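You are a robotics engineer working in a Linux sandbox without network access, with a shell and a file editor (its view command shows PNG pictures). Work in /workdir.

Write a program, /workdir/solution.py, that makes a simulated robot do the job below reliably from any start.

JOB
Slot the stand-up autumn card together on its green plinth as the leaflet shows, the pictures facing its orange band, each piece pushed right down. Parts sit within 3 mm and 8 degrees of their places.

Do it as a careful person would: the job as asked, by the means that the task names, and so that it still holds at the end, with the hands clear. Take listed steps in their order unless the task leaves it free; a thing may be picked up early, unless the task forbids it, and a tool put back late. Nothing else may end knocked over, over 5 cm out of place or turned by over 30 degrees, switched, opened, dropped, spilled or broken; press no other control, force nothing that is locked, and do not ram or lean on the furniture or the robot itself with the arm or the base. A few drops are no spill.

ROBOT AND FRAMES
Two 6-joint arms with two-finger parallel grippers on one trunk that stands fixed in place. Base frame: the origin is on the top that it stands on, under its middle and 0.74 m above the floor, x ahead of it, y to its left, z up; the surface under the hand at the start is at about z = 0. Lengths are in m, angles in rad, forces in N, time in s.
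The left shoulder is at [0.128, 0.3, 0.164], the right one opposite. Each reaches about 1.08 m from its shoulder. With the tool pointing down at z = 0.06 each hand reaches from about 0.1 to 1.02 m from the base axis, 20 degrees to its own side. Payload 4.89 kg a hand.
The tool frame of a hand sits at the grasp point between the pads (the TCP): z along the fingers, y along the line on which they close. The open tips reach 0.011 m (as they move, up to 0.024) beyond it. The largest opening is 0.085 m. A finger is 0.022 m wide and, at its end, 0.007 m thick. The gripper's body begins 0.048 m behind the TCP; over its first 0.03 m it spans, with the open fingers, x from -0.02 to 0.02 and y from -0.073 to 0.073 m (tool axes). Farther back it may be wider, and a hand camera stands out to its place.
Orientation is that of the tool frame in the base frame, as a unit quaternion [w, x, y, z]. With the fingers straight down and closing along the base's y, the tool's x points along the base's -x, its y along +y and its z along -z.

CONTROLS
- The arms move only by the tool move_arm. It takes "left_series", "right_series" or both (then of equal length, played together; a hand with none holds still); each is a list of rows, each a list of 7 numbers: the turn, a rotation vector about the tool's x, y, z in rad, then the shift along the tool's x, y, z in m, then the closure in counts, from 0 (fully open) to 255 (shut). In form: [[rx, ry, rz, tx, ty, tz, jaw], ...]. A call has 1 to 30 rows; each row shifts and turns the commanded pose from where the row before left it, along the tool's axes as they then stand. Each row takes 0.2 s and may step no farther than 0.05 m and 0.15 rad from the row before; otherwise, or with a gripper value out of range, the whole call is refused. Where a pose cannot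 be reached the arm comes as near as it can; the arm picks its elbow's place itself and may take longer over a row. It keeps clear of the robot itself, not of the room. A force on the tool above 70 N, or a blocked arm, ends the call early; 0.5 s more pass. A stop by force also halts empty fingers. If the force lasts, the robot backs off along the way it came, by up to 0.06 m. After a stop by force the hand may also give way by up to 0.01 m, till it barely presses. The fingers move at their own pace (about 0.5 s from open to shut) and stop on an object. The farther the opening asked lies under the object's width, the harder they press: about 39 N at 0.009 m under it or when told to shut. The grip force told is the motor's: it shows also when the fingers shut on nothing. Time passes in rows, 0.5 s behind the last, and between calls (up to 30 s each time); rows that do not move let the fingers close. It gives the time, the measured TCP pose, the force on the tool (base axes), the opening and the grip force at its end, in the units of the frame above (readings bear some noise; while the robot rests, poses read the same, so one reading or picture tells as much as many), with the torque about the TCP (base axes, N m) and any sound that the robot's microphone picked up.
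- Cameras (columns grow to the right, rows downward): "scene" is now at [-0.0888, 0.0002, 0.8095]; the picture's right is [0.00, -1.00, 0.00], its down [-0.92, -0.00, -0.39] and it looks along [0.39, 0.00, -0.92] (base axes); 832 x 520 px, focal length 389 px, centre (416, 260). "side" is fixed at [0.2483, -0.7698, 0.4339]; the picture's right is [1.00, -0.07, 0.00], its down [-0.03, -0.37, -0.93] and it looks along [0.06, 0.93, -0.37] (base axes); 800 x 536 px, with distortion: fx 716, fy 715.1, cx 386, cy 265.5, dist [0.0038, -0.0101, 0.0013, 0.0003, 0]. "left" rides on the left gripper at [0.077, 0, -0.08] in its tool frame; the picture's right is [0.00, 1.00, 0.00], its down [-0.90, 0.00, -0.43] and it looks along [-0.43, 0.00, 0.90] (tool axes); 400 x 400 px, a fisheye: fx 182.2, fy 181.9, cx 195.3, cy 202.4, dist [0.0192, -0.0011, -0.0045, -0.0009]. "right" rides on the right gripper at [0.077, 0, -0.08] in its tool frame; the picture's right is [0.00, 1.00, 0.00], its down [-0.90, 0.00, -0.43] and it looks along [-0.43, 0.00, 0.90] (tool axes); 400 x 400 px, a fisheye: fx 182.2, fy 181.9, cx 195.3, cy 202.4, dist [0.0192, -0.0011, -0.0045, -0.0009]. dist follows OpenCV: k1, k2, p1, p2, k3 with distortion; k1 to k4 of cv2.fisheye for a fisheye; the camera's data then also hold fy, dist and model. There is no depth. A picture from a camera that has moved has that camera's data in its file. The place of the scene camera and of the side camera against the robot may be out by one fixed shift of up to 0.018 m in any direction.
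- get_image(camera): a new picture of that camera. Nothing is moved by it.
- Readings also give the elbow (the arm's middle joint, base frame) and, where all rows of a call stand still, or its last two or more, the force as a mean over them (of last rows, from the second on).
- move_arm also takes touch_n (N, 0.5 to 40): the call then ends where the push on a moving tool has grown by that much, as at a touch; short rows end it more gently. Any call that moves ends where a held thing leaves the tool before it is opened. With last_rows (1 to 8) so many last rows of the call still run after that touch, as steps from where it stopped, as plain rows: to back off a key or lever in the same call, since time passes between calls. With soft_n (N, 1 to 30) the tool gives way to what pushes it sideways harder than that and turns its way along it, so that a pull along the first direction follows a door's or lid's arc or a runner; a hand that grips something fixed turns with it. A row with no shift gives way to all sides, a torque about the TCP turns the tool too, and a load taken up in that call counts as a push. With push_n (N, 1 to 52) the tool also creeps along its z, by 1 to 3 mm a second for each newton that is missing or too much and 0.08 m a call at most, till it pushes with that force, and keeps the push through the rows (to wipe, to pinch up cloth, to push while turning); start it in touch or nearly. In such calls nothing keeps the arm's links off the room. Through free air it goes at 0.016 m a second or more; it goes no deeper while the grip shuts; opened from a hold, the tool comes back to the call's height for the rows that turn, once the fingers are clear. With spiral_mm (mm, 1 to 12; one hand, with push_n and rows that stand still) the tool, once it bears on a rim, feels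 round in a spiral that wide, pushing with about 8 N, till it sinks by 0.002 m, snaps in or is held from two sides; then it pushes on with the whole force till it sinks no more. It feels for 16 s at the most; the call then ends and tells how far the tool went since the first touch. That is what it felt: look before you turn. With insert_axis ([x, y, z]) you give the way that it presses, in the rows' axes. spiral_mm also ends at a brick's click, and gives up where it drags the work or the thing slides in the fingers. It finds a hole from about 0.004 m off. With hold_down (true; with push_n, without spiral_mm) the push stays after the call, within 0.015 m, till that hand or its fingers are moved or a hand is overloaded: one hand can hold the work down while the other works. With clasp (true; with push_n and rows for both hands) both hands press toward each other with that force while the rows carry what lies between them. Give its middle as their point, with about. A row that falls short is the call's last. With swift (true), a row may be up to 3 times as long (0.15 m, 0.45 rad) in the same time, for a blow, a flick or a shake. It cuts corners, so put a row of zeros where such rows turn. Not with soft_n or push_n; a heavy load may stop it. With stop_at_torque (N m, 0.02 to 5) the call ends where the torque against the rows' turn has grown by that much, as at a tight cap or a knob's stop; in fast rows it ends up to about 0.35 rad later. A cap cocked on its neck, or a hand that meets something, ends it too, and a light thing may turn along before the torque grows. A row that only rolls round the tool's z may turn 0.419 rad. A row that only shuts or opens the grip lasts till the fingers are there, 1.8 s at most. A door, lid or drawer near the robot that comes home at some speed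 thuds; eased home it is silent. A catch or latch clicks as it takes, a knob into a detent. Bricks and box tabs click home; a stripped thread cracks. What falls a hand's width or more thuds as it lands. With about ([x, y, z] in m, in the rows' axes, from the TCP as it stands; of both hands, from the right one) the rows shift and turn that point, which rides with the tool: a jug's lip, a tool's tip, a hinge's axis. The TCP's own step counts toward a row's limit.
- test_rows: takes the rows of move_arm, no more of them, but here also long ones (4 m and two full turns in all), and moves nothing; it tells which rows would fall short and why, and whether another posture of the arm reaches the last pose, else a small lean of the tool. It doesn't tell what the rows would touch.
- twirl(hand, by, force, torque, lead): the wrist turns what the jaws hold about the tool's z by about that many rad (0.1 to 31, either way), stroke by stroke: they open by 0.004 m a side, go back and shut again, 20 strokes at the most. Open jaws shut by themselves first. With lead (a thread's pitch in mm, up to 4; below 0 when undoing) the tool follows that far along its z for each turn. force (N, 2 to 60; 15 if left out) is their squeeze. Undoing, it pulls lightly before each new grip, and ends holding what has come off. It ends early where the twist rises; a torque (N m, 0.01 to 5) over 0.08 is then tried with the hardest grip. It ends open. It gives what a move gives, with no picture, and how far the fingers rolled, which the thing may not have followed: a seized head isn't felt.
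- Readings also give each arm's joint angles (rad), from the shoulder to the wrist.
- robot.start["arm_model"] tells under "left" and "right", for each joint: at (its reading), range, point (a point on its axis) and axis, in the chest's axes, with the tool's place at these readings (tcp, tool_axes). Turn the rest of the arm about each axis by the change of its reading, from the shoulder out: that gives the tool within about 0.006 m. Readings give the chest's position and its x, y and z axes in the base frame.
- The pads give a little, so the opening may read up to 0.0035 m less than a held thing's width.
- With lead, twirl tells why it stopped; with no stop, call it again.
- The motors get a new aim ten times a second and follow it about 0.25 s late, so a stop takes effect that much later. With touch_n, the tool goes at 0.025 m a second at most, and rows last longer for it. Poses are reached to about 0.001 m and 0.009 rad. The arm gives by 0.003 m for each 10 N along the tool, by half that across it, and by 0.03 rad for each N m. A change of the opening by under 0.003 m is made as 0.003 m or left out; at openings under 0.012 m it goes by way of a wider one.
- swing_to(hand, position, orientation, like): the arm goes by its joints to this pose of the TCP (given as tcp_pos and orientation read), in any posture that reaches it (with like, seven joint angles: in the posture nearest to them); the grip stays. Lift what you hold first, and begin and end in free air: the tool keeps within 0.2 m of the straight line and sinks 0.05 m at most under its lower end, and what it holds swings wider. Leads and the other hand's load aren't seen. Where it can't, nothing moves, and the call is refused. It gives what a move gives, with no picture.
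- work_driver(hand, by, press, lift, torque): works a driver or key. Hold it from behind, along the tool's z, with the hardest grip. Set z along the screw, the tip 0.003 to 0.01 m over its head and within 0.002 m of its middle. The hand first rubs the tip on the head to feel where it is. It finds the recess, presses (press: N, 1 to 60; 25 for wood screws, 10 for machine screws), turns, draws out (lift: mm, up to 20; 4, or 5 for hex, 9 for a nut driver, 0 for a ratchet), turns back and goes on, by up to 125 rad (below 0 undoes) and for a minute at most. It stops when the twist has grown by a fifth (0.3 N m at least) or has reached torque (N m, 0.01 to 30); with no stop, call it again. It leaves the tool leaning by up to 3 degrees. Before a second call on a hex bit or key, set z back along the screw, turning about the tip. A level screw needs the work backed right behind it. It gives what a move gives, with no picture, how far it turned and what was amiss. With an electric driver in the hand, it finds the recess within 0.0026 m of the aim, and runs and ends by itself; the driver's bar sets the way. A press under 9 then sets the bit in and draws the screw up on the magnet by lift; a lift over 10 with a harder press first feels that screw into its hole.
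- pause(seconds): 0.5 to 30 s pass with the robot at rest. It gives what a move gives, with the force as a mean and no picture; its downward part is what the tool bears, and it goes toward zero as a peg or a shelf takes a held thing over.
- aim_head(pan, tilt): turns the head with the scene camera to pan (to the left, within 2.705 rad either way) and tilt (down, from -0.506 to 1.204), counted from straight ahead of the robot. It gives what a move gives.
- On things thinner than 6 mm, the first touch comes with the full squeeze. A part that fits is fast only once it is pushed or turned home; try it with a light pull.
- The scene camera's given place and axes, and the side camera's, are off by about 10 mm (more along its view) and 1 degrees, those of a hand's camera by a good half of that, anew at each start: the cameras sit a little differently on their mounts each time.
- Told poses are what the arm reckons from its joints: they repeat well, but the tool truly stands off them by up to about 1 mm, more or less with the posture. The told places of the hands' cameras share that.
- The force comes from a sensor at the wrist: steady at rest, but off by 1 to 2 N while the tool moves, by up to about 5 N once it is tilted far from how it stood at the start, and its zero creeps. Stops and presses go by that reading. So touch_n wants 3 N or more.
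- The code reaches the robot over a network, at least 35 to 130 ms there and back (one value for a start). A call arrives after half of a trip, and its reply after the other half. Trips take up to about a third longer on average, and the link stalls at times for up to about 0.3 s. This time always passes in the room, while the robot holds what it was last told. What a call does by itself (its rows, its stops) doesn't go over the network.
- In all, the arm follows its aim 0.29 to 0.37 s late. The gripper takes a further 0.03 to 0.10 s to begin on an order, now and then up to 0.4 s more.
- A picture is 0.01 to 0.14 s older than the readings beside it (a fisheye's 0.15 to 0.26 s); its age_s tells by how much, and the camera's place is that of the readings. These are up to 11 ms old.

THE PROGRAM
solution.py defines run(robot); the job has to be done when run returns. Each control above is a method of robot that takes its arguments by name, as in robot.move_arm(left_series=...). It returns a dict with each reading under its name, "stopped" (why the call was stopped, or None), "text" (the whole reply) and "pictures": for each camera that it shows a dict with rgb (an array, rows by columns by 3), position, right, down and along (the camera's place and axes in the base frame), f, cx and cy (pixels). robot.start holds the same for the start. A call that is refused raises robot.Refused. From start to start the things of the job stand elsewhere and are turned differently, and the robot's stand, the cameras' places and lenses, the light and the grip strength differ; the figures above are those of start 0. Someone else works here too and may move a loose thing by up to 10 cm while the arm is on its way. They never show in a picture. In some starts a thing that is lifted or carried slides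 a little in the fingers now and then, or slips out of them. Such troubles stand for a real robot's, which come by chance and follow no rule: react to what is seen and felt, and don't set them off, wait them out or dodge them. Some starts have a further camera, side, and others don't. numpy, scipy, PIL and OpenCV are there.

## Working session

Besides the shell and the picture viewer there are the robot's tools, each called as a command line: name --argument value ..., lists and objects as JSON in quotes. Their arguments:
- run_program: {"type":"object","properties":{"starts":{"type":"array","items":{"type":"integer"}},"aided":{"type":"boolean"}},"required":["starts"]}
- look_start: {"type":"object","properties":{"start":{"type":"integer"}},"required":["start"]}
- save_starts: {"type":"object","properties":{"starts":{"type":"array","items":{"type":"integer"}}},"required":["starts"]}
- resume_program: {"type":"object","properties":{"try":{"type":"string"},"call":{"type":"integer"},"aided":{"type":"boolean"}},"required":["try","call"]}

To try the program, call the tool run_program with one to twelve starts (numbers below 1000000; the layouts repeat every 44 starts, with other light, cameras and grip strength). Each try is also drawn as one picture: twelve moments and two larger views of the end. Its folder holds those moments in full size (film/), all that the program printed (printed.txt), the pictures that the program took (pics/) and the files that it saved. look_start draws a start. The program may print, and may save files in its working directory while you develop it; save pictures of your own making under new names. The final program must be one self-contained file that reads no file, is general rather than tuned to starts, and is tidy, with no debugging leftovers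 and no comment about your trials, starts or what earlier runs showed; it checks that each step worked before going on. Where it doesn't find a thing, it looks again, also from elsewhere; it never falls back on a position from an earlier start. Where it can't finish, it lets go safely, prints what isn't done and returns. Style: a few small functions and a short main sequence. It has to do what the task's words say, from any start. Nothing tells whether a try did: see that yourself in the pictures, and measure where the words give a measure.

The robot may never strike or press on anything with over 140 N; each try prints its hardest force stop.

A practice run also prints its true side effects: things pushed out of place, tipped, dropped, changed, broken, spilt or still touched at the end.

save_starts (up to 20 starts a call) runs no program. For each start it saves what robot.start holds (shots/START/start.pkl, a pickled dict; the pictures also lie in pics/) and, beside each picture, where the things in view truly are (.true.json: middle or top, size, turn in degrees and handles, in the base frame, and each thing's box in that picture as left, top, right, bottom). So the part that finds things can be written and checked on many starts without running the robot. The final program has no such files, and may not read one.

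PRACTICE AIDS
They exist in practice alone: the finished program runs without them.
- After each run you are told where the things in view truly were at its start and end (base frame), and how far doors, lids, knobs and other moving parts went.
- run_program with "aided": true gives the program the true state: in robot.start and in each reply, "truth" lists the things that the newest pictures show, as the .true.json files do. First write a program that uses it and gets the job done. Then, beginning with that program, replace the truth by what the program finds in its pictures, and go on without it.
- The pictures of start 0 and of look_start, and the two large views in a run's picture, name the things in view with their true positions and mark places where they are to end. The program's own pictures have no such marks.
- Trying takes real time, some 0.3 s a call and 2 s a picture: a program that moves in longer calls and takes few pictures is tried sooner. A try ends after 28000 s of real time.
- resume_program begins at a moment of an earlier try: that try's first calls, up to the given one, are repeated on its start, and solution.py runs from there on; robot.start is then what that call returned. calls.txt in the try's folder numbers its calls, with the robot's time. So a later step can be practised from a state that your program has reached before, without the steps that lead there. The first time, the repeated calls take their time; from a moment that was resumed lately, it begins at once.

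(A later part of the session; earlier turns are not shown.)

run_program --starts '[3,13,24,0,4,5,7,8,10,11,16,21]' --aided true

```text
start 3: the program ran to its end; ended at 507 s after 284 calls; force stops 0; side effects: none; picture: runs/015_start3/film.png
truly, at the start (base frame, m): green slotted plinth middle [0.22, -0.027, 0.007], turned -39.0 degrees; yellow birch leaf cut-out middle [0.435, -0.255, 0.046], turned -103.0 degrees; red maple leaf cut-out middle [0.227, 0.235, 0.044], turned -105.0 degrees; green beech leaf cut-out middle [0.419, -0.329, 0.047], turned -103.0 degrees; acorn cut-out middle [0.299, -0.224, 0.029], turned -103.0 degrees; acorn cut-out middle [0.35, -0.314, 0.029], turned -103.0 degrees; pumpkin cut-out middle [0.251, 0.322, 0.031], turned -105.0 degrees; toadstool cut-out middle [0.367, -0.24, 0.031], turned -103.0 degrees; woodgrain backdrop middle [0.413, 0.231, 0.053], turned -105.0 degrees; tree panel middle [0.371, 0.3, 0.063], turned -105.0 degrees; tree panel middle [0.345, 0.203, 0.063], turned -105.0 degrees; greeting banner middle [0.297, 0.263, 0.02], turned -105.0 degrees; leaflet middle [0.613, -0.043, 0.133], turned -91.0 degrees; small slotted holder middle [0.359, -0.275, 0.008], turned -103.0 degrees; blue birch mask middle [0.446, -0.418, 0.016], turned -65.0 degrees; blue large acorn mask middle [0.388, -0.438, 0.016], turned -105.0 degrees
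truly, at the end (base frame, m): green slotted plinth middle [0.22, -0.026, 0.007], turned -39.0 degrees; yellow birch leaf cut-out middle [0.172, 0.001, 0.045], turned -40.0 degrees; red maple leaf cut-out middle [0.213, -0.033, 0.043], turned -40.0 degrees; green beech leaf cut-out middle [0.256, -0.069, 0.046], turned -39.0 degrees; acorn cut-out middle [0.246, -0.108, 0.028], turned -39.0 degrees; acorn cut-out middle [0.134, -0.016, 0.028], turned -39.0 degrees; pumpkin cut-out middle [0.17, -0.045, 0.03], turned -39.0 degrees; toadstool cut-out middle [0.21, -0.078, 0.03], turned -39.0 degrees; woodgrain backdrop middle [0.248, 0.007, 0.052], turned -39.0 degrees; tree panel middle [0.182, 0.054, 0.072], turned 50.0 degrees; tree panel middle [0.306, -0.048, 0.072], turned 50.0 degrees; greeting banner middle [0.232, -0.011, 0.119], turned -39.0 degrees; blue small acorn mask middle [0.386, -0.498, 0.016], turned -80.0 degrees; blue large acorn mask middle [0.388, -0.438, 0.016], turned -105.0 degrees; stamped card panel middle [0.26, -0.47, 0.024], turned -90.0 degrees; blue maple mask middle [0.442, -0.514, 0.016], turned -110.0 degrees

start 13: the program ran to its end; ended at 708 s after 391 calls; force stops 0; side effects: none; picture: runs/015_start13/film.png
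truly, at the start (base frame, m): green slotted plinth middle [0.208, -0.007, 0.007], turned -167.0 degrees; yellow birch leaf cut-out middle [0.38, -0.192, 0.046], turned -91.0 degrees; red maple leaf cut-out middle [0.277, 0.2, 0.044], turned -84.0 degrees; green beech leaf cut-out middle [0.379, -0.268, 0.047], turned -91.0 degrees; acorn cut-out middle [0.24, -0.19, 0.029], turned -91.0 degrees; acorn cut-out middle [0.309, -0.267, 0.029], turned -91.0 degrees; pumpkin cut-out middle [0.268, 0.289, 0.031], turned -84.0 degrees; toadstool cut-out middle [0.31, -0.191, 0.031], turned -91.0 degrees; woodgrain backdrop middle [0.452, 0.262, 0.053], turned -84.0 degrees; tree panel middle [0.388, 0.312, 0.063], turned -84.0 degrees; tree panel middle [0.398, 0.212, 0.063], turned -84.0 degrees; greeting banner middle [0.332, 0.25, 0.02], turned -84.0 degrees; leaflet middle [0.611, -0.022, 0.133], turned -90.0 degrees; blue birch mask middle [0.446, -0.368, 0.016], turned -65.0 degrees; small slotted holder middle [0.31, -0.227, 0.008], turned -91.0 degrees; large slotted holder middle [0.362, 0.253, 0.008], turned -84.0 degrees
truly, at the end (base frame, m): green slotted plinth middle [0.229, -0.001, 0.007], turned -171.0 degrees; yellow birch leaf cut-out middle [0.381, -0.193, 0.046], turned -91.0 degrees; red maple leaf cut-out middle [0.277, 0.2, 0.044], turned -84.0 degrees; green beech leaf cut-out middle [0.38, -0.268, 0.047], turned -91.0 degrees; acorn cut-out middle [0.15, 0.034, 0.028], turned -171.0 degrees; acorn cut-out middle [0.293, 0.057, 0.028], turned -171.0 degrees; pumpkin cut-out middle [0.248, 0.05, 0.03], turned -171.0 degrees; toadstool cut-out middle [0.312, -0.19, 0.031], turned -91.0 degrees; woodgrain backdrop middle [0.451, 0.262, 0.053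], turned -84.0 degrees; tree panel middle [0.388, 0.312, 0.063], turned -84.0 degrees; tree panel middle [0.398, 0.212, 0.063], turned -84.0 degrees; greeting banner middle [0.332, 0.25, 0.02], turned -84.0 degrees; blue maple mask middle [0.442, -0.464, 0.016], turned -110.0 degrees; stamped card panel middle [0.26, -0.42, 0.024], turned -90.0 degrees; leaflet middle [0.609, -0.62, 0.133], turned -90.0 degrees; spring stamp press middle [0.31, -0.62, 0.033], turned -90.0 degrees

start 24: the program ran to its end; ended at 519 s after 286 calls; force stops 0; side effects: none; picture: runs/015_start24/film.png
truly, at the start (base frame, m): green slotted plinth middle [0.255, -0.044, 0.007], turned 42.0 degrees; yellow birch leaf cut-out middle [0.417, -0.258, 0.046], turned -97.0 degrees; red maple leaf cut-out middle [0.203, 0.185, 0.044], turned -74.0 degrees; green beech leaf cut-out middle [0.408, -0.334, 0.047], turned -97.0 degrees; acorn cut-out middle [0.278, -0.242, 0.029], turned -97.0 degrees; acorn cut-out middle [0.339, -0.326, 0.029], turned -97.0 degrees; pumpkin cut-out middle [0.177, 0.272, 0.031], turned -74.0 degrees; toadstool cut-out middle [0.347, -0.25, 0.031], turned -97.0 degrees; woodgrain backdrop middle [0.363, 0.279, 0.053], turned -74.0 degrees; tree panel middle [0.292, 0.316, 0.063], turned -74.0 degrees; tree panel middle [0.32, 0.22, 0.063], turned -74.0 degrees; greeting banner middle [0.248, 0.245, 0.02], turned -74.0 degrees; leaflet middle [0.595, -0.056, 0.133], turned -87.0 degrees; large slotted holder middle [0.276, 0.254, 0.008], turned -74.0 degrees; small slotted holder middle [0.343, -0.286, 0.008], turned -97.0 degrees
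truly, at the end (base frame, m): green slotted plinth middle [0.255, -0.043, 0.007], turned 42.0 degrees; yellow birch leaf cut-out middle [0.221, -0.087, 0.045], turned 42.0 degrees; red maple leaf cut-out middle [0.262, -0.051, 0.043], turned 42.0 degrees; green beech leaf cut-out middle [0.303, -0.014, 0.046], turned 42.0 degrees; acorn cut-out middle [0.34, -0.03, 0.028], turned 42.0 degrees; acorn cut-out middle [0.234, -0.126, 0.028], turned 42.0 degrees; pumpkin cut-out middle [0.268, -0.095, 0.03], turned 42.0 degrees; toadstool cut-out middle [0.306, -0.061, 0.03], turned 42.0 degrees; woodgrain backdrop middle [0.226, -0.011, 0.052], turned 42.0 degrees; tree panel middle [0.289, 0.038, 0.072], turned 132.0 degrees; tree panel middle [0.17, -0.069, 0.072], turned 133.0 degrees; greeting banner middle [0.242, -0.029, 0.119], turned 42.0 degrees; blue small acorn mask middle [0.386, -0.498, 0.016], turned -80.0 degrees; blue maple mask middle [0.442, -0.514, 0.016], turned -110.0 degrees; blue large acorn mask middle [0.388, -0.438, 0.016], turned -105.0 degrees; stamped card panel middle [0.26, -0.47, 0.024], turned -90.0 degrees

start 0: the program ran to its end; ended at 612 s after 354 calls; force stops 0; side effects: none; picture: runs/015_start0/film.png
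truly, at the start (base frame, m): green slotted plinth middle [0.208, 0.008, 0.007], turned -22.0 degrees; yellow birch leaf cut-out middle [0.233, -0.177, 0.046], turned -67.0 degrees; red maple leaf cut-out middle [0.223, 0.211, 0.044], turned -71.0 degrees; green beech leaf cut-out middle [0.262, -0.247, 0.047], turned -67.0 degrees; acorn cut-out middle [0.104, -0.231, 0.029], turned -67.0 degrees; acorn cut-out middle [0.198, -0.274, 0.029], turned -67.0 degrees; pumpkin cut-out middle [0.194, 0.296, 0.031], turned -71.0 degrees; toadstool cut-out middle [0.168, -0.204, 0.031], turned -67.0 degrees; woodgrain backdrop middle [0.378, 0.313, 0.053], turned -71.0 degrees; tree panel middle [0.306, 0.346, 0.063], turned -71.0 degrees; tree panel middle [0.338, 0.252, 0.063], turned -71.0 degrees; greeting banner middle [0.265, 0.273, 0.02], turned -71.0 degrees; leaflet middle [0.56, -0.019, 0.133], turned -88.0 degrees; folded yellow t-shirt middle [0.257, 0.735, 0.031], turned -89.0 degrees; folded yellow t-shirt middle [0.26, 0.739, 0.01], turned -91.0 degrees; large slotted holder middle [0.293, 0.283, 0.008], turned -71.0 degrees
truly, at the end (base frame, m): green slotted plinth middle [0.212, 0.007, 0.007], turned -23.0 degrees; yellow birch leaf cut-out middle [0.157, 0.019, 0.045], turned -23.0 degrees; red maple leaf cut-out middle [0.208, -0.002, 0.043], turned -23.0 degrees; green beech leaf cut-out middle [0.259, -0.023, 0.046], turned -23.0 degrees; acorn cut-out middle [0.128, -0.008, 0.028], turned -23.0 degrees; acorn cut-out middle [0.26, -0.063, 0.028], turned -23.0 degrees; pumpkin cut-out middle [0.17, -0.026, 0.03], turned -23.0 degrees; toadstool cut-out middle [0.219, -0.046, 0.03], turned -23.0 degrees; woodgrain backdrop middle [0.229,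 0.047, 0.052], turned -23.0 degrees; tree panel middle [0.301, 0.011, 0.072], turned 68.0 degrees; tree panel middle [0.153, 0.073, 0.072], turned 68.0 degrees; greeting banner middle [0.22, 0.024, 0.119], turned -23.0 degrees; leaflet middle [0.559, -0.62, 0.133], turned -90.0 degrees; blue small acorn mask middle [0.336, -0.448, 0.016], turned -80.0 degrees; blue maple mask middle [0.392, -0.464, 0.016], turned -110.0 degrees; blue beech mask middle [0.39, -0.416, 0.016], turned -80.0 degrees

start 4: the program ran to its end; ended at 720 s after 408 calls; force stops 0; side effects: none; picture: runs/015_start4/film.png
truly, at the start (base frame, m): green slotted plinth middle [0.182, 0.036, 0.007], turned -10.0 degrees; yellow birch leaf cut-out middle [0.266, -0.121, 0.046], turned -67.0 degrees; red maple leaf cut-out middle [0.25, 0.262, 0.044], turned -67.0 degrees; green beech leaf cut-out middle [0.295, -0.191, 0.047], turned -67.0 degrees; acorn cut-out middle [0.137, -0.177, 0.029], turned -67.0 degrees; acorn cut-out middle [0.231, -0.219, 0.029], turned -67.0 degrees; pumpkin cut-out middle [0.215, 0.345, 0.031], turned -67.0 degrees; toadstool cut-out middle [0.201, -0.149, 0.031], turned -67.0 degrees; woodgrain backdrop middle [0.399, 0.373, 0.053], turned -67.0 degrees; tree panel middle [0.324, 0.401, 0.063], turned -67.0 degrees; tree panel middle [0.362, 0.309, 0.063], turned -67.0 degrees; greeting banner middle [0.288, 0.326, 0.02], turned -67.0 degrees; leaflet middle [0.478, -0.043, 0.133], turned -94.0 degrees; folded yellow t-shirt middle [0.307, 0.785, 0.031], turned -89.0 degrees; large slotted holder middle [0.316, 0.338, 0.008], turned -67.0 degrees; folded yellow t-shirt middle [0.31, 0.789, 0.01], turned -91.0 degrees
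truly, at the end (base frame, m): green slotted plinth middle [0.183, 0.036, 0.007], turned -10.0 degrees; yellow birch leaf cut-out middle [0.127, 0.035, 0.045], turned -10.0 degrees; red maple leaf cut-out middle [0.18, 0.026, 0.043], turned -10.0 degrees; green beech leaf cut-out middle [0.236, 0.016, 0.046], turned -10.0 degrees; acorn cut-out middle [0.246, -0.023, 0.028], turned -11.0 degrees; acorn cut-out middle [0.104, 0.002, 0.028], turned -10.0 degrees; pumpkin cut-out middle [0.149, -0.006, 0.03], turned -10.0 degrees; toadstool cut-out middle [0.2, -0.015, 0.03], turned -10.0 degrees; woodgrain backdrop middle [0.191, 0.078, 0.052], turned -10.0 degrees; tree panel middle [0.269, 0.058, 0.072], turned 80.0 degrees; tree panel middle [0.112, 0.087, 0.072], turned 80.0 degrees; greeting banner middle [0.291, 0.314, 0.03], turned -64.0 degrees; leaflet middle [0.609, -0.57, 0.133], turned -90.0 degrees; spring stamp press middle [0.31, -0.57, 0.033], turned -90.0 degrees; blue small acorn mask middle [0.386, -0.398, 0.016], turned -80.0 degrees; blue maple mask middle [0.442, -0.414, 0.016], turned -110.0 degrees

start 5: the program ran to its end; ended at 733 s after 412 calls; force stops 0; side effects: none; picture: runs/015_start5/film.png
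truly, at the start (base frame, m): green slotted plinth middle [0.395, -0.043, 0.007], turned 107.0 degrees; yellow birch leaf cut-out middle [0.402, -0.248, 0.046], turned -97.0 degrees; red maple leaf cut-out middle [0.186, 0.172, 0.044], turned -79.0 degrees; green beech leaf cut-out middle [0.393, -0.323, 0.047], turned -97.0 degrees; acorn cut-out middle [0.263, -0.231, 0.029], turned -97.0 degrees; acorn cut-out middle [0.323, -0.315, 0.029], turned -97.0 degrees; pumpkin cut-out middle [0.169, 0.26, 0.031], turned -79.0 degrees; toadstool cut-out middle [0.332, -0.24, 0.031], turned -97.0 degrees; woodgrain backdrop middle [0.354, 0.252, 0.053], turned -79.0 degrees; tree panel middle [0.286, 0.294, 0.063], turned -79.0 degrees; tree panel middle [0.306, 0.196, 0.063], turned -79.0 degrees; greeting banner middle [0.236, 0.228, 0.02], turned -79.0 degrees; leaflet middle [0.609, -0.05, 0.133], turned -90.0 degrees; blue birch mask middle [0.446, -0.418, 0.016], turned -65.0 degrees; small slotted holder middle [0.328, -0.275, 0.008], turned -97.0 degrees; blue beech mask middle [0.44, -0.466, 0.016], turned -80.0 degrees
truly, at the end (base frame, m): green slotted plinth middle [0.394, -0.042, 0.007], turned 107.0 degrees; yellow birch leaf cut-out middle [0.42, -0.091, 0.045], turned 107.0 degrees; red maple leaf cut-out middle [0.406, -0.038, 0.043], turned 107.0 degrees; green beech leaf cut-out middle [0.387, 0.014, 0.046], turned 107.0 degrees; acorn cut-out middle [0.46, -0.096, 0.028], turned 107.0 degrees; acorn cut-out middle [0.417, 0.041, 0.028], turned 107.0 degrees; pumpkin cut-out middle [0.446, -0.053, 0.03], turned 107.0 degrees; toadstool cut-out middle [0.43, -0.002, 0.03], turned 107.0 degrees; woodgrain backdrop middle [0.353, -0.054, 0.052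], turned 108.0 degrees; tree panel middle [0.333, 0.024, 0.072], turned -162.0 degrees; tree panel middle [0.382, -0.128, 0.072], turned -161.0 degrees; greeting banner middle [0.375, -0.046, 0.119], turned 108.0 degrees; blue large acorn mask middle [0.388, -0.438, 0.016], turned -105.0 degrees; blue maple mask middle [0.442, -0.514, 0.016], turned -110.0 degrees; stamped card panel middle [0.26, -0.47, 0.024], turned -90.0 degrees; blue beech mask middle [0.44, -0.466, 0.016], turned -80.0 degrees

start 7: the program ran to its end; ended at 464 s after 252 calls; force stops 0; side effects: none; picture: runs/015_start7/film.png
truly, at the start (base frame, m): green slotted plinth middle [0.237, -0.044, 0.007], turned 169.0 degrees; yellow birch leaf cut-out middle [0.287, -0.262, 0.046], turned -87.0 degrees; red maple leaf cut-out middle [0.213, 0.194, 0.044], turned -74.0 degrees; green beech leaf cut-out middle [0.291, -0.338, 0.047], turned -87.0 degrees; acorn cut-out middle [0.148, -0.269, 0.029], turned -87.0 degrees; acorn cut-out middle [0.221, -0.342, 0.029], turned -87.0 degrees; pumpkin cut-out middle [0.189, 0.28, 0.031], turned -74.0 degrees; toadstool cut-out middle [0.218, -0.266, 0.031], turned -87.0 degrees; woodgrain backdrop middle [0.374, 0.285, 0.053], turned -74.0 degrees; tree panel middle [0.303, 0.323, 0.063], turned -74.0 degrees; tree panel middle [0.33, 0.227, 0.063], turned -74.0 degrees; greeting banner middle [0.259, 0.253, 0.02], turned -74.0 degrees; leaflet middle [0.58, -0.127, 0.133], turned -100.0 degrees; blue birch mask middle [0.446, -0.418, 0.016], turned -65.0 degrees; blue large acorn mask middle [0.388, -0.438, 0.016], turned -105.0 degrees; blue beech mask middle [0.44, -0.466, 0.016], turned -80.0 degrees
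truly, at the end (base frame, m): green slotted plinth middle [0.238, -0.044, 0.007], turned 169.0 degrees; yellow birch leaf cut-out middle [0.294, -0.045, 0.045], turned 169.0 degrees; red maple leaf cut-out middle [0.24, -0.035, 0.043], turned 169.0 degrees; green beech leaf cut-out middle [0.243, -0.173, 0.002], turned 167.0 degrees; acorn cut-out middle [0.177, 0.016, 0.028], turned 169.0 degrees; pumpkin cut-out middle [0.273, -0.003, 0.03], turned 169.0 degrees; toadstool cut-out middle [0.222, 0.007, 0.03], turned 169.0 degrees; woodgrain backdrop middle [0.374, 0.285, 0.053], turned -74.0 degrees; tree panel middle [0.302, 0.323, 0.063], turned -74.0 degrees; tree panel middle [0.33, 0.227, 0.063], turned -74.0 degrees; greeting banner middle [0.259, 0.253, 0.02], turned -74.0 degrees; blue small acorn mask middle [0.386, -0.498, 0.016], turned -80.0 degrees; blue large acorn mask middle [0.388, -0.438, 0.016], turned -105.0 degrees; blue maple mask middle [0.442, -0.514, 0.016], turned -110.0 degrees; stamped card panel middle [0.26, -0.47, 0.024], turned -90.0 degrees; blue beech mask middle [0.44, -0.466, 0.016], turned -80.0 degrees

start 8: the program ran to its end; ended at 966 s after 536 calls; force stops 0; side effects: none; picture: runs/015_start8/film.png
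truly, at the start (base frame, m): green slotted plinth middle [0.34, 0.484, 0.007], turned 3.0 degrees; yellow birch leaf cut-out middle [0.339, 0.305, 0.046], turned -73.0 degrees; red maple leaf cut-out middle [0.094, 0.72, 0.044], turned -111.0 degrees; green beech leaf cut-out middle [0.361, 0.233, 0.047], turned -73.0 degrees; acorn cut-out middle [0.205, 0.264, 0.029], turned -73.0 degrees; acorn cut-out middle [0.295, 0.212, 0.029], turned -73.0 degrees; pumpkin cut-out middle [0.127, 0.804, 0.031], turned -111.0 degrees; toadstool cut-out middle [0.272, 0.284, 0.031], turned -73.0 degrees; woodgrain backdrop middle [0.278, 0.696, 0.053], turned -111.0 degrees; tree panel middle [0.244, 0.769, 0.063], turned -111.0 degrees; tree panel middle [0.208, 0.676, 0.063], turned -111.0 degrees; greeting banner middle [0.166, 0.74, 0.02], turned -111.0 degrees; blue beech mask middle [0.44, 0.034, 0.016], turned -80.0 degrees; blue birch mask middle [0.446, 0.082, 0.016], turned -65.0 degrees; blue maple mask middle [0.442, -0.014, 0.016], turned -110.0 degrees; black mask tile middle [0.42, 0.03, 0.004], turned -90.0 degrees
truly, at the end (base frame, m): green slotted plinth middle [0.341, 0.497, 0.007], turned -2.0 degrees; yellow birch leaf cut-out middle [0.29, 0.486, 0.046], turned -2.0 degrees; red maple leaf cut-out middle [0.343, 0.485, 0.043], turned -2.0 degrees; green beech leaf cut-out middle [0.396, 0.482, 0.046], turned -2.0 degrees; acorn cut-out middle [0.27, 0.452, 0.029], turned -2.0 degrees; acorn cut-out middle [0.412, 0.447, 0.028], turned -2.0 degrees; pumpkin cut-out middle [0.314, 0.451, 0.03], turned -2.0 degrees; toadstool cut-out middle [0.365, 0.449, 0.03], turned -3.0 degrees; woodgrain backdrop middle [0.344, 0.535, 0.034], turned -2.0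 degrees; tree panel middle [0.262, 0.489, 0.044], turned -6.0 degrees; tree panel middle [0.356, 0.605, 0.002], turned 84.0 degrees; greeting banner middle [0.345, 0.515, 0.064], turned -2.0 degrees; leaflet middle [0.588, 0.39, 0.133], turned -87.0 degrees; peg board middle [0.295, -0.455, 0.01], turned -90.0 degrees; woodgrain stamp bar middle [0.31, -0.33, 0.036], turned -90.0 degrees; stamp rest middle [0.31, -0.33, 0.01], turned -90.0 degrees

start 10: the program ran to its end; ended at 633 s after 363 calls; force stops 0; side effects: none; picture: runs/015_start10/film.png
truly, at the start (base frame, m): green slotted plinth middle [0.228, 0.015, 0.007], turned 179.0 degrees; yellow birch leaf cut-out middle [0.228, -0.155, 0.046], turned -56.0 degrees; red maple leaf cut-out middle [0.155, 0.239, 0.044], turned -105.0 degrees; green beech leaf cut-out middle [0.271, -0.218, 0.047], turned -56.0 degrees; acorn cut-out middle [0.112, -0.234, 0.029], turned -56.0 degrees; acorn cut-out middle [0.213, -0.258, 0.029], turned -56.0 degrees; pumpkin cut-out middle [0.179, 0.326, 0.031], turned -105.0 degrees; toadstool cut-out middle [0.17, -0.195, 0.031], turned -56.0 degrees; woodgrain backdrop middle [0.341, 0.235, 0.053], turned -105.0 degrees; tree panel middle [0.299, 0.304, 0.063], turned -105.0 degrees; tree panel middle [0.273, 0.208, 0.063], turned -105.0 degrees; greeting banner middle [0.225, 0.267, 0.02], turned -105.0 degrees; leaflet middle [0.559, 0.066, 0.133], turned -75.0 degrees; folded yellow t-shirt middle [0.307, 0.685, 0.031], turned -89.0 degrees; large slotted holder middle [0.254, 0.259, 0.008], turned -105.0 degrees; folded yellow t-shirt middle [0.31, 0.689, 0.01], turned -91.0 degrees
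truly, at the end (base frame, m): green slotted plinth middle [0.228, 0.015, 0.007], turned 178.0 degrees; yellow birch leaf cut-out middle [0.284, 0.026, 0.045], turned 178.0 degrees; red maple leaf cut-out middle [0.229, 0.025, 0.043], turned 179.0 degrees; green beech leaf cut-out middle [0.174, 0.024, 0.046], turned 178.0 degrees; acorn cut-out middle [0.301, 0.06, 0.028], turned 178.0 degrees; acorn cut-out middle [0.158, 0.064, 0.028], turned 178.0 degrees; pumpkin cut-out middle [0.256, 0.061, 0.03], turned 179.0 degrees; toadstool cut-out middle [0.203, 0.063, 0.03], turned 179.0 degrees; woodgrain backdrop middle [0.227, -0.028, 0.052], turned 178.0 degrees; tree panel middle [0.147, -0.02, 0.072], turned -92.0 degrees; tree panel middle [0.307, -0.024, 0.072], turned -92.0 degrees; greeting banner middle [0.228, -0.004, 0.119], turned 179.0 degrees; blue small acorn mask middle [0.386, -0.498, 0.016], turned -80.0 degrees; blue maple mask middle [0.442, -0.514, 0.016], turned -110.0 degrees; blue large acorn mask middle [0.388, -0.438, 0.016], turned -105.0 degrees; stamped card panel middle [0.26, -0.47, 0.024], turned -90.0 degrees

start 11: the program ran to its end; ended at 233 s after 133 calls; force stops 0; side effects: ac pumpkin is still touched; picture: runs/015_start11/film.png
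truly, at the start (base frame, m): green slotted plinth middle [0.216, -0.106, 0.007], turned 179.0 degrees; yellow birch leaf cut-out middle [0.372, -0.272, 0.046], turned -91.0 degrees; red maple leaf cut-out middle [0.085, 0.146, 0.044], turned -98.0 degrees; green beech leaf cut-out middle [0.37, -0.348, 0.047], turned -91.0 degrees; acorn cut-out middle [0.232, -0.27, 0.029], turned -91.0 degrees; acorn cut-out middle [0.3, -0.347, 0.029], turned -91.0 degrees; pumpkin cut-out middle [0.099, 0.235, 0.031], turned -98.0 degrees; toadstool cut-out middle [0.302, -0.271, 0.031], turned -91.0 degrees; woodgrain backdrop middle [0.27, 0.164, 0.053], turned -98.0 degrees; tree panel middle [0.221, 0.228, 0.063], turned -98.0 degrees; tree panel middle [0.206, 0.129, 0.063], turned -98.0 degrees; greeting banner middle [0.151, 0.182, 0.02], turned -98.0 degrees; leaflet middle [0.557, -0.142, 0.133], turned -75.0 degrees; blue birch mask middle [0.446, -0.468, 0.016], turned -65.0 degrees; blue beech mask middle [0.44, -0.516, 0.016], turned -80.0 degrees; blue large acorn mask middle [0.388, -0.488, 0.016], turned -105.0 degrees
truly, at the end (base frame, m): green slotted plinth middle [0.215, -0.106, 0.007], turned 179.0 degrees; yellow birch leaf cut-out middle [0.372, -0.272, 0.046], turned -91.0 degrees; red maple leaf cut-out middle [0.085, 0.146, 0.044], turned -98.0 degrees; green beech leaf cut-out middle [0.37, -0.348, 0.047], turned -91.0 degrees; acorn cut-out middle [0.289, -0.06, 0.028], turned 178.0 degrees; acorn cut-out middle [0.144, -0.057, 0.028], turned 179.0 degrees; pumpkin cut-out middle [0.098, 0.235, 0.159], turned -98.0 degrees; toadstool cut-out middle [0.302, -0.271, 0.031], turned -91.0 degrees; woodgrain backdrop middle [0.27, 0.164, 0.053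], turned -98.0 degrees; tree panel middle [0.221, 0.228, 0.063], turned -98.0 degrees; tree panel middle [0.206, 0.129, 0.063], turned -98.0 degrees; greeting banner middle [0.151, 0.182, 0.02], turned -98.0 degrees; large slotted holder middle [0.181, 0.177, 0.008], turned -98.0 degrees; folded yellow t-shirt middle [0.307, 0.635, 0.031], turned -89.0 degrees; folded yellow t-shirt middle [0.31, 0.639, 0.01], turned -91.0 degrees

start 16: the program ran to its end; ended at 303 s after 166 calls; force stops 0; side effects: none; picture: runs/015_start16/film.png
truly, at the start (base frame, m): green slotted plinth middle [0.232, 0.058, 0.007], turned 1.0 degrees; yellow birch leaf cut-out middle [0.343, -0.146, 0.046], turned -109.0 degrees; red maple leaf cut-out middle [0.198, 0.246, 0.044], turned -69.0 degrees; green beech leaf cut-out middle [0.319, -0.218, 0.047], turned -109.0 degrees; acorn cut-out middle [0.21, -0.101, 0.029], turned -109.0 degrees; acorn cut-out middle [0.252, -0.196, 0.029], turned -109.0 degrees; pumpkin cut-out middle [0.165, 0.33, 0.031], turned -69.0 degrees; toadstool cut-out middle [0.276, -0.124, 0.031], turned -109.0 degrees; woodgrain backdrop middle [0.349, 0.354, 0.053], turned -69.0 degrees; tree panel middle [0.275, 0.384, 0.063], turned -69.0 degrees; tree panel middle [0.312, 0.291, 0.063], turned -69.0 degrees; greeting banner middle [0.238, 0.31, 0.02], turned -69.0 degrees; leaflet middle [0.598, 0.046, 0.133], turned -95.0 degrees; folded yellow t-shirt middle [0.307, 0.785, 0.031], turned -89.0 degrees; folded yellow t-shirt middle [0.31, 0.789, 0.01], turned -91.0 degrees; small slotted holder middle [0.265, -0.158, 0.008], turned -109.0 degrees
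truly, at the end (base frame, m): green slotted plinth middle [0.232, 0.058, 0.007], turned 1.0 degrees; yellow birch leaf cut-out middle [0.343, -0.146, 0.046], turned -108.0 degrees; red maple leaf cut-out middle [0.198, 0.247, 0.044], turned -69.0 degrees; green beech leaf cut-out middle [0.319, -0.218, 0.047], turned -108.0 degrees; acorn cut-out middle [0.305, 0.012, 0.028], turned 1.0 degrees; acorn cut-out middle [0.161, 0.01, 0.028], turned 0.0 degrees; pumpkin cut-out middle [0.139, 0.318, 0.013], turned -64.0 degrees; toadstool cut-out middle [0.277, -0.124, 0.031], turned -108.0 degrees; woodgrain backdrop middle [0.35, 0.354, 0.053], turned -69.0 degrees; tree panel middle [0.275, 0.384, 0.063], turned -69.0 degrees; tree panel middle [0.312, 0.291, 0.063], turned -69.0 degrees; greeting banner middle [0.238, 0.31, 0.02], turned -69.0 degrees; leaflet middle [0.609, -0.57, 0.133], turned -90.0 degrees; spring stamp press middle [0.31, -0.57, 0.033], turned -90.0 degrees; blue small acorn mask middle [0.386, -0.398, 0.016], turned -80.0 degrees; blue maple mask middle [0.442, -0.414, 0.016], turned -110.0 degrees

start 21: the program ran to its end; ended at 502 s after 283 calls; force stops 0; side effects: none; picture: runs/015_start21/film.png
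truly, at the start (base frame, m): green slotted plinth middle [0.335, -0.048, 0.007], turned -117.0 degrees; yellow birch leaf cut-out middle [0.309, -0.242, 0.046], turned -84.0 degrees; red maple leaf cut-out middle [0.186, 0.186, 0.044], turned -95.0 degrees; green beech leaf cut-out middle [0.317, -0.318, 0.047], turned -84.0 degrees; acorn cut-out middle [0.17, -0.256, 0.029], turned -84.0 degrees; acorn cut-out middle [0.247, -0.325, 0.029], turned -84.0 degrees; pumpkin cut-out middle [0.194, 0.275, 0.031], turned -95.0 degrees; toadstool cut-out middle [0.24, -0.25, 0.031], turned -84.0 degrees; woodgrain backdrop middle [0.369, 0.214, 0.053], turned -95.0 degrees; tree panel middle [0.316, 0.275, 0.063], turned -95.0 degrees; tree panel middle [0.307, 0.175, 0.063], turned -95.0 degrees; greeting banner middle [0.249, 0.225, 0.02], turned -95.0 degrees; leaflet middle [0.577, -0.141, 0.133], turned -93.0 degrees; blue birch mask middle [0.446, -0.418, 0.016], turned -65.0 degrees; large slotted holder middle [0.279, 0.222, 0.008], turned -95.0 degrees; blue large acorn mask middle [0.388, -0.438, 0.016], turned -105.0 degrees
truly, at the end (base frame, m): green slotted plinth middle [0.335, -0.048, 0.007], turned -117.0 degrees; yellow birch leaf cut-out middle [0.348, 0.006, 0.045], turned -117.0 degrees; red maple leaf cut-out middle [0.326, -0.044, 0.043], turned -117.0 degrees; green beech leaf cut-out middle [0.301, -0.092, 0.046], turned -117.0 degrees; acorn cut-out middle [0.325, 0.038, 0.028], turned -117.0 degrees; acorn cut-out middle [0.26, -0.09, 0.028], turned -117.0 degrees; pumpkin cut-out middle [0.305, -0.003, 0.03], turned -117.0 degrees; toadstool cut-out middle [0.281, -0.05, 0.03], turned -117.0 degrees; woodgrain backdrop middle [0.376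, -0.069, 0.052], turned -117.0 degrees; tree panel middle [0.315, 0.275, 0.063], turned -95.0 degrees; tree panel middle [0.374, 0.027, 0.042], turned 10.0 degrees; greeting banner middle [0.25, 0.225, 0.02], turned -95.0 degrees; blue small acorn mask middle [0.386, -0.498, 0.016], turned -80.0 degrees; blue maple mask middle [0.442, -0.514, 0.016], turned -110.0 degrees; blue large acorn mask middle [0.388, -0.438, 0.016], turned -105.0 degrees; stamped card panel middle [0.26, -0.47, 0.024], turned -90.0 degrees
```

```bash
cd /workdir/runs; for d in 015_*; do echo "== $d"; grep -E "TROUBLE|MOVED|END|MISSING|STOP|SOUND|Error" $d/notes.txt | cut -c1-170; done
```

```text
== 015_start0
 417.9 MOVED plinth (0.21, 0.007, -22.0) -> (0.212, 0.007, -23.0)
 462.7 STOP 264 stopped in row 3 (left hand): the held thing left the tool; the commanded pose is now the measured one
 462.7 TROUBLE 264 the left arm did not arrive: stopped in row 3 (left hand): the held thing left the tool; the commanded pose is now the measured one
 611.7 END 354 11
== 015_start10
 414.6 TROUBLE 225 the backdrop is not in the left hand
 633.0 END 363 11
== 015_start11
 225.9 TROUBLE 123 no clear way for the right arm
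 229.1 TROUBLE 126 the right arm did not arrive: out of reach
 231.0 TROUBLE 129 the right arm did not arrive: out of reach
 232.9 TROUBLE 132 the right arm did not arrive: out of reach
 232.9 END 133 2
== 015_start13
 285.8 TROUBLE 162 the acorn did not go into its place
 432.2 TROUBLE 245 the acorn did not go into its place
 512.5 TROUBLE 280 the left arm did not arrive: out of reach
 632.6 MOVED plinth (0.209, -0.007, -167.0) -> (0.216, -0.005, -168.0)
 654.4 MOVED plinth (0.216, -0.005, -168.0) -> (0.222, -0.003, -170.0)
 681.1 MOVED plinth (0.222, -0.003, -170.0) -> (0.229, -0.001, -171.0)
 702.5 TROUBLE 387 the toadstool did not go into its place
 708.0 END 391 3
== 015_start16
 222.5 STOP 120 stopped in row 3 (left hand): the held thing left the tool; the commanded pose is now the measured one
 222.5 TROUBLE 120 the left arm did not arrive: stopped in row 3 (left hand): the held thing left the tool; the commanded pose is now the measured one
 295.1 MISSING ['pumpkin']
 302.5 END 166 2
== 015_start21
 423.3 STOP 239 stopped in row 7 (left hand): the held thing left the tool; the commanded pose is now the measured one
 423.3 TROUBLE 239 the left arm did not arrive: stopped in row 7 (left hand): the held thing left the tool; the commanded pose is now the measured one
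 493.3 MISSING ['tree']
 501.8 END 283 8
== 015_start24
 518.6 END 286 11
== 015_start3
 507.3 END 284 11
== 015_start4
 271.4 STOP 154 stopped in row 3 (right hand): the held thing left the tool; the commanded pose is now the measured one
 271.4 TROUBLE 154 the right arm did not arrive: stopped in row 3 (right hand): the held thing left the tool; the commanded pose is now the measured one
 567.7 STOP 316 stopped in row 4 (left hand): the held thing left the tool; the commanded pose is now the measured one
 567.7 TROUBLE 316 the left arm did not arrive: stopped in row 4 (left hand): the held thing left the tool; the commanded pose is now the measured one
 640.7 TROUBLE 361 the banner is not where it was
 712.4 TROUBLE 404 the banner is not where it was
 719.4 END 408 10
== 015_start5
 189.2 STOP 101 stopped in row 3 (right hand): the held thing left the tool; the commanded pose is now the measured one
 189.2 TROUBLE 101 the right arm did not arrive: stopped in row 3 (right hand): the held thing left the tool; the commanded pose is now the measured one
 512.9 STOP 286 stopped in row 3 (left hand): the held thing left the tool; the commanded pose is now the measured one
 512.9 TROUBLE 286 the left arm did not arrive: stopped in row 3 (left hand): the held thing left the tool; the commanded pose is now the measured one
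 732.7 END 412 11
== 015_start7
 390.4 STOP 209 stopped in row 26 (right hand): the held thing left the tool; the commanded pose is now the measured one
 390.4 TROUBLE 209 the right arm did not arrive: stopped in row 26 (right hand): the held thing left the tool; the commanded pose is now the measured one
 455.7 MISSING ['beech']
 463.7 END 252 6
== 015_start8
 205.0 STOP 108 stopped in row 3 (left hand): the held thing left the tool; the commanded pose is now the measured one
 205.0 TROUBLE 108 the left arm did not arrive: stopped in row 3 (left hand): the held thing left the tool; the commanded pose is now the measured one
 644.1 TROUBLE 365 the tree did not go into its place
 817.3 TROUBLE 459 the tree did not go into its place
 936.6 MOVED plinth (0.34, 0.484, 3.0) -> (0.341, 0.497, -2.0)
 966.0 END 536 11
```

```bash
cd /workdir/runs; for d in 015_*; do echo "== $d"; python - $d <<'E'
import sys,re
out=[];cur=''
for l in open(sys.argv[1]+'/notes.txt'):
    w=l.split()
    if len(w)<2: continue
    if w[1]=='PLAN': out.append(cur); cur='%s %s%s%+.1f:'%(w[0],w[2][:4],w[3][0].upper(),float(w[5]))
    elif w[1]=='lower': cur+=' %.1f'%float(w[3])
    elif w[1]=='lean': cur+=' L%.1f'%float(w[2])
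    elif w[1]=='HELD':
        d=[float(x) for x in re.search(r'\[(.*?)\]',l).group(1).split()]; t=int(re.search(r'tilt(\d+)',l).group(1))
        if max(map(abs,d))>1.5 or t>1: cur+=' <%.0f,%.0f,%.0f,t%d>'%(*d,t)
    elif w[1]=='TROUBLE': cur+=' DROP' if 'left the tool' in l else ' TROUBLE'
print(' | '.join(out[1:]+[cur]))
E
done
```

```text
== 015_start0
127.1 acorL-0.1: 0.0 | 165.3 acorR+0.3: 7.3 -0.3 | 202.6 pumpL-0.3: 0.4 | 235.0 toadR+0.0: 8.7 -0.2 | 271.4 bircR+0.0: <-0,0,-5,t1> 4.7 4.5 14.5 0.0 | 314.1 maplL+0.0: -0.1 | 346.0 beecR+0.0: 0.0 | 376.2 backL+0.0: 8.5 0.1 | 414.0 treeL+0.0: <1,1,-4,t2> L-0.7 43.0 4.9 | 449.2 treeL+0.0: DROP <2,-1,-40,t0> | 532.2 treeL+0.0: L-0.4 43.0 0.1 | 569.3 bannL+0.0: L-0.5 20.2 0.0
== 015_start10
125.2 acorL+0.0: 9.3 0.3 | 176.0 acorR+0.3: -0.0 | 211.5 pumpL-0.6: -0.7 | 245.4 toadR+0.0: 0.0 | 284.6 bircR+0.0: <-0,-0,-6,t0> 15.9 15.9 25.8 0.0 | 331.0 maplL-0.1: -0.5 | 360.5 beecR+0.0: 0.1 | 398.6 backL+0.0: TROUBLE <1,-0,-39,t1> | 484.5 backL+0.0: <0,0,-7,t0> 6.3 6.5 16.4 0.0 | 527.1 treeL+0.0: L-0.5 43.2 -0.3 | 557.3 treeL+0.0: <2,-0,0,t0> L-0.6 45.1 -0.1 | 589.6 bannL-0.3: L-0.1 20.7 -0.3
== 015_start11
136.1 acorR+0.1: 9.5 0.1 | 178.3 acorR+0.0: 0.0 | 211.3 pumpR-0.0: TROUBLE TROUBLE TROUBLE TROUBLE
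== 015_start13
126.6 acorR+0.0: -0.3 | 174.5 acorR+0.0: <-17,0,-0,t1> 10.1 9.8 9.9 <-16,0,-0,t0> 10.0 10.2 10.1 <-17,-0,0,t0> 9.8 9.8 10.1 <-16,-0,-0,t0> -0.1 TROUBLE | 315.1 acorR+0.1: <-3,1,-0,t0> 10.2 10.1 10.0 <-3,0,0,t0> 9.9 10.1 10.1 <-4,-0,0,t1> 9.9 9.9 9.8 <-2,0,-0,t0> -0.1 TROUBLE | 461.5 acorR+0.1: 0.2 | 503.6 pumpL+0.0: TROUBLE | 546.4 pumpL+0.0: 0.0 | 576.9 toadR+0.0: <-22,1,-0,t0> 10.9 9.7 9.7 <-23,1,-0,t2> 10.8 9.9 10.0 <-23,0,0,t2> 9.9 9.6 9.9 <-22,0,-0,t2> 0.3 TROUBLE
== 015_start16
129.1 acorR-0.0: 0.0 | 171.6 acorR+0.0: -0.2 | 201.5 pumpL-0.6: DROP <1,-29,-163,t115>
== 015_start21
127.1 acorL+0.1: -0.2 | 168.7 acorR+0.3: 0.1 | 197.4 pumpL-0.3: -0.2 | 230.8 toadR+0.0: 0.0 | 264.4 bircR+0.0: 0.0 | 285.9 maplL+0.0: -0.3 | 321.0 beecR+0.0: <-1,-0,-4,t1> 4.2 4.1 14.1 0.0 | 375.6 backL+0.0: -0.1 | 411.1 treeL+0.0: DROP <29,-30,-125,t90>
== 015_start24
126.8 acorR+0.0: -0.1 | 169.8 acorR+0.0: -0.3 | 195.0 pumpL-0.1: 0.0 | 227.8 toadR+0.0: 0.1 | 264.1 bircR+0.0: 0.1 | 291.6 maplL+0.0: 9.0 0.1 | 328.3 beecR+0.0: 0.1 | 360.7 backL+0.0: 0.0 | 392.9 treeL+0.0: L-0.6 43.8 0.1 | 428.7 treeL-0.0: L0.0 45.0 -0.3 | 470.4 bannL+0.0: L0.0 20.1 -0.1
== 015_start3
125.0 acorR-0.0: 0.1 | 163.4 acorR+0.0: 9.0 -0.2 | 194.8 pumpL-0.5: 0.2 | 227.8 toadR+0.0: 9.0 -0.3 | 264.1 bircR+0.0: 0.2 | 285.4 maplL+0.0: -0.2 | 318.2 beecR+0.0: 0.5 | 348.3 backL+0.0: 0.1 | 381.4 treeL+0.0: <2,1,-0,t0> L-4.0 42.8 0.0 | 419.1 treeL+0.0: L0.3 45.2 -0.2 | 455.6 bannL+0.0: L-0.6 19.9 0.2
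== 015_start4
125.6 acorR-0.5: -0.1 | 172.4 acorR+0.0: 0.2 | 196.1 pumpL-0.3: -0.3 | 230.6 toadR+0.0: 0.1 | 261.5 bircR+0.0: DROP <0,2,-39,t3> | 340.5 bircR+0.0: 0.1 | 372.9 maplL+0.0: 8.8 -0.0 | 410.2 beecR+0.0: 0.2 | 440.4 backL+0.0: 6.4 -0.0 | 477.8 treeL+0.0: L-4.0 43.5 -0.1 | 514.8 treeL+0.0: L-0.5 43.0 -0.1 | 553.3 bannL+0.0: DROP <-42,29,-64,t0> | 637.2 bannL+0.0: TROUBLE | 708.8 bannL+0.0: TROUBLE
== 015_start5
124.8 acorR+0.0: <2,0,-1,t1> 7.6 0.5 | 175.6 acorR+0.0: DROP <-1,-1,-40,t0> | 251.3 acorR+0.0: 9.0 0.1 | 292.7 pumpL-0.1: <0,0,-4,t0> 3.4 3.2 13.2 0.0 | 341.7 toadR+0.0: 9.2 0.1 | 383.0 bircR+0.0: 0.1 | 411.2 maplL+0.0: <1,0,-3,t0> 3.7 3.6 13.5 0.0 | 463.3 beecR+0.0: 0.2 | 497.0 backL+0.0: DROP <-1,0,-39,t0> | 586.9 backL+0.0: 0.1 | 616.0 treeL+0.0: L-0.5 43.1 0.1 | 650.9 treeL+0.0: L-0.0 43.5 -0.3 | 683.6 bannL+0.0: L-1.1 19.9 0.0
== 015_start7
129.4 acorL+0.1: -0.4 | 169.4 acorR+0.5: -0.1 | 210.0 pumpL-0.1: 0.3 | 244.0 toadR+0.1: <0,1,-3,t0> 9.6 2.7 12.7 0.0 | 301.2 bircR+0.0: 0.0 | 329.4 maplL+0.0: 0.2 | 361.0 beecR+0.0: DROP <-65,30,-166,t90>
== 015_start8
111.4 acorL-0.1: -0.1 | 149.5 acorL+0.0: 8.3 -0.1 | 186.1 pumpL+0.0: DROP <0,0,-40,t0> | 286.1 pumpL+0.0: 0.1 | 320.7 toadL+0.0: 8.9 0.3 | 352.0 bircL+0.0: -0.1 | 377.5 maplL+0.0: -0.2 | 416.2 beecL+0.0: 0.1 | 441.8 backL-0.0: <0,0,-6,t0> 6.5 6.5 16.2 0.2 | 484.9 treeL-0.0: L0.6 45.1 0.1 | 524.3 treeL+0.0: <1,0,-4,t1> L-0.1 50.4 <1,0,-4,t1> L-1.8 64.6 <1,0,-4,t1> L-1.0 64.0 <1,0,-4,t1> L2.3 61.4 <1,-0,-4,t1> L2.3 93.8 <1,1,-9,t1> 9.9 9.4 19.7 -0.3 TROUBLE | 686.4 treeL+0.0: <0,0,-6,t2> <-0,0,-6,t2> L2.3 62.7 <0,-0,-6,t1> L2.3 62.2 <1,0,-6,t1> L2.3 49.6 <-0,0,-6,t2> L2.3 48.4 <-0,0,-5,t1> L1.7 46.0 <0,0,-5,t1> 6.2 5.7 16.0 0.0 TROUBLE | 858.1 treeL+0.0: L2.3 43.2 35.3 L1.7 43.3 30.9 | 913.9 bannL+0.0: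 L-4.0 20.8 -5.8
```

```bash
cd /workdir/runs; grep -v "  lower" 015_start13/notes.txt | cut -c1-130 | awk 'NR<32 || /TROUBLE/ || (/^ 4[4-9]/ || /^ 5/)' | head -90; echo; tail -12 015_start11/notes.txt | cut -c1-130
```

```text
 109.1   see 61 small holder 0.63 [ 1.4  8.5 -1.2]
 109.1   see 61 small holder 0.56 [ 2.1  0.6 -0.1]
 109.1   see 61 small holder 0.55 [ 0.3  0.6 -0.2]
 109.1   see 61 small holder 0.53 [-0.8 -0.2 -0. ]
 126.6   see 74 large holder 0.54 [-4.4  1.6  0.3]
 126.6   see 74 large holder 0.58 [ 0.   0.1 -0. ]
 126.6   see 74 large holder 0.58 [-0.3  0.5 -0. ]
 126.6   see 74 large holder 0.61 [-0.4  0.4  0. ]
 126.6 boards [ 207.8   -6.8 -167.3] [ 309.7 -203.2   89.1] [361.5 252.9  95.7]
 126.6 PLAN acorn right 5.00 0.00
 147.3   see 78 small holder 0.61 [ 0.2 -0.2  0.2]
 147.3   shows acorn 16.44
 166.5 HELD acorn d=[ 1.2  0.8 -0.4] yaw+0 tilt0 z[0.045, 0.092]
 166.5   see 88 plinth 0.96 [-0.9  0.8  0. ]
 174.5 PLAN acorn right 5.00 0.00
 184.3   see 97 small holder 0.49 [-17.2   0.    0.1]
 184.3   shows acorn 7.37
 200.7 HELD acorn d=[-17.2   0.1  -0.4] yaw+0 tilt1 z[0.043, 0.091]
 200.7 OFF toadstool d=[-16.6   1.    0. ] yaw-0 tilt0 z[0.005, 0.057]
 200.7 OFF birch d=[-16.1   0.    0. ] yaw-0 tilt0 z[0.005, 0.087]
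 200.7 OFF beech d=[-15.8  -0.    0. ] yaw-0 tilt0 z[0.005, 0.089]
 200.7   see 105 plinth 0.75 [ 1.1 -0.3 -0. ]
 219.4 HELD acorn d=[-16.3   0.2  -0.3] yaw+0 tilt0 z[0.044, 0.092]
 219.4   see 118 plinth 0.85 [-0.4 -0.3 -0. ]
 237.9 HELD acorn d=[-16.6  -0.1   0. ] yaw+0 tilt0 z[0.044, 0.092]
 237.9   see 131 plinth 0.83 [ 0.3  0.1 -0.1]
 264.4 HELD acorn d=[-16.3  -0.   -0.4] yaw+0 tilt0 z[0.044, 0.092]
 264.4   see 145 small holder 0.69 [-4.4 -0.2 -0.2]
 278.8 OFF acorn d=[-15.9  -0.2   0. ] yaw-0 tilt0 z[0.005, 0.053]
 278.8 OFF toadstool d=[-21.   -0.3   0. ] yaw-0 tilt0 z[0.005, 0.057]
 278.8 OFF birch d=[-20.7  -0.3   0. ] yaw-0 tilt0 z[0.005, 0.087]
 285.8 TROUBLE 162 the acorn did not go into its place
 432.2 TROUBLE 245 the acorn did not go into its place
 448.2 OFF acorn d=[-3.4 -1.8  0. ] yaw-0 tilt0 z[0.004, 0.052]
 448.2 OFF toadstool d=[-22.    0.7   0. ] yaw-0 tilt0 z[0.005, 0.057]
 448.2 OFF birch d=[-21.7   0.7   0. ] yaw-0 tilt0 z[0.005, 0.087]
 461.5 OFF acorn d=[-8.5  0.2  0. ] yaw-1 tilt0 z[0.004, 0.052]
 461.5 OFF pumpkin d=[-1.8  3.6 -0.2] yaw+0 tilt0 z[0.005, 0.058]
 461.5 OFF maple d=[-1.9  3.4  0.4] yaw+0 tilt0 z[0.005, 0.082]
 461.5 OFF backdrop d=[0.2 3.8 0.5] yaw+0 tilt0 z[0.005, 0.1]
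 461.5 OFF tree d=[-0.9  5.   0. ] yaw+0 tilt2 z[0.005, 0.121]
 461.5 OFF tree d=[-1.9  5.3  0. ] yaw+0 tilt2 z[0.005, 0.121]
 461.5 boards [ 200.6   -9.1 -167.5] [ 309.8 -225.6   89.2] [365.  255.   95.8]
 461.5 PLAN acorn right 4.85 0.15
 477.2 OFF backdrop d=[ 2.6 -2.7  0.5] yaw+0 tilt0 z[0.005, 0.1]
 477.2 OFF banner d=[ 1.8 -3.3  0. ] yaw+0 tilt0 z[0.005, 0.035]
 477.2   see 262 small holder 0.68 [0.2 0.6 0.1]
 477.2   shows acorn 13.03
 493.4 HELD acorn d=[ 0.6  0.1 -0.2] yaw-0 tilt0 z[0.045, 0.093]
 493.4 OFF toadstool d=[-21.8   1.4   0. ] yaw-0 tilt0 z[0.005, 0.057]
 493.4 OFF birch d=[-21.4   1.4   0. ] yaw-0 tilt0 z[0.005, 0.087]
 493.4   see 270 plinth 0.81 [-8.4 -0.5  0.1]
 495.6 HELD acorn d=[ 0.2 -0.2  0.2] yaw+0 tilt0 z[0.044, 0.092]
 495.6   see 273 plinth 0.85 [0.  0.1 0. ]
 503.6 PLAN pumpkin left 5.00 0.00
 512.5 TROUBLE 280 the left arm did not arrive: out of reach
 533.5 OFF acorn d=[-2.7 -2.7  0. ] yaw-0 tilt0 z[0.004, 0.052]
 533.5 OFF toadstool d=[-21.7   0.3  -0. ] yaw-0 tilt0 z[0.005, 0.057]
 533.5 OFF birch d=[-21.5   0.3  -0. ] yaw-0 tilt0 z[0.005, 0.087]
 546.4 OFF acorn d=[-6.5  0.9  0. ] yaw-1 tilt0 z[0.004, 0.052]
 546.4 OFF acorn d=[-6.1  0.3  0. ] yaw+0 tilt0 z[0.004, 0.052]
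 546.4 boards [ 202.5   -8.2 -167.4] [ 310.1 -225.3   89.1] [362.8 256.5  95.9]
 546.4 PLAN pumpkin left 5.00 0.00
 555.3 OFF backdrop d=[ 4.4 -0.7  0.5] yaw+0 tilt0 z[0.005, 0.1]
 555.3 OFF banner d=[ 3.4 -1.3  0. ] yaw+0 tilt0 z[0.005, 0.035]
 555.3   see 297 large holder 0.75 [-1.8  1.5 -0.2]
 555.3   shows pumpkin 19.38
 568.8 HELD pumpkin d=[ 1.3 -0.2 -0.5] yaw-0 tilt0 z[0.044, 0.097]
 568.8   see 306 plinth 0.89 [-6.9  0.2 -0.1]
 576.9 PLAN toadstool right 5.00 0.00
 591.9   see 316 small holder 0.87 [-0.  -0.1  0.3]
 591.9   shows toadstool 12.76
 702.5 TROUBLE 387 the toadstool did not go into its place

 231.0 HELD pumpkin d=[0.3 1.  0. ] yaw+1 tilt0 z[0.133, 0.186]
 232.9 TROUBLE 132 the right arm did not arrive: out of reach
 232.9 HELD pumpkin d=[0.3 1.  0. ] yaw+1 tilt0 z[0.133, 0.186]
 232.9 Traceback (most recent call last):
  File "solution.py", line 1134, in run
    for arm in bench.arms.values(): arm.piece or travel(bench,arm,resting_pose(arm.side,-0.3))
                                                 ~~~~~~^^^^^^^^^^^^^^^^^^^^^^^^^^^^^^^^^^^^^^^
  File "solution.py", line 458, in travel
    raise Trouble(f"no clear way for the {arm.side} arm")
<run_path>.Trouble: no clear way for the left arm

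 232.9 END 133 2
```

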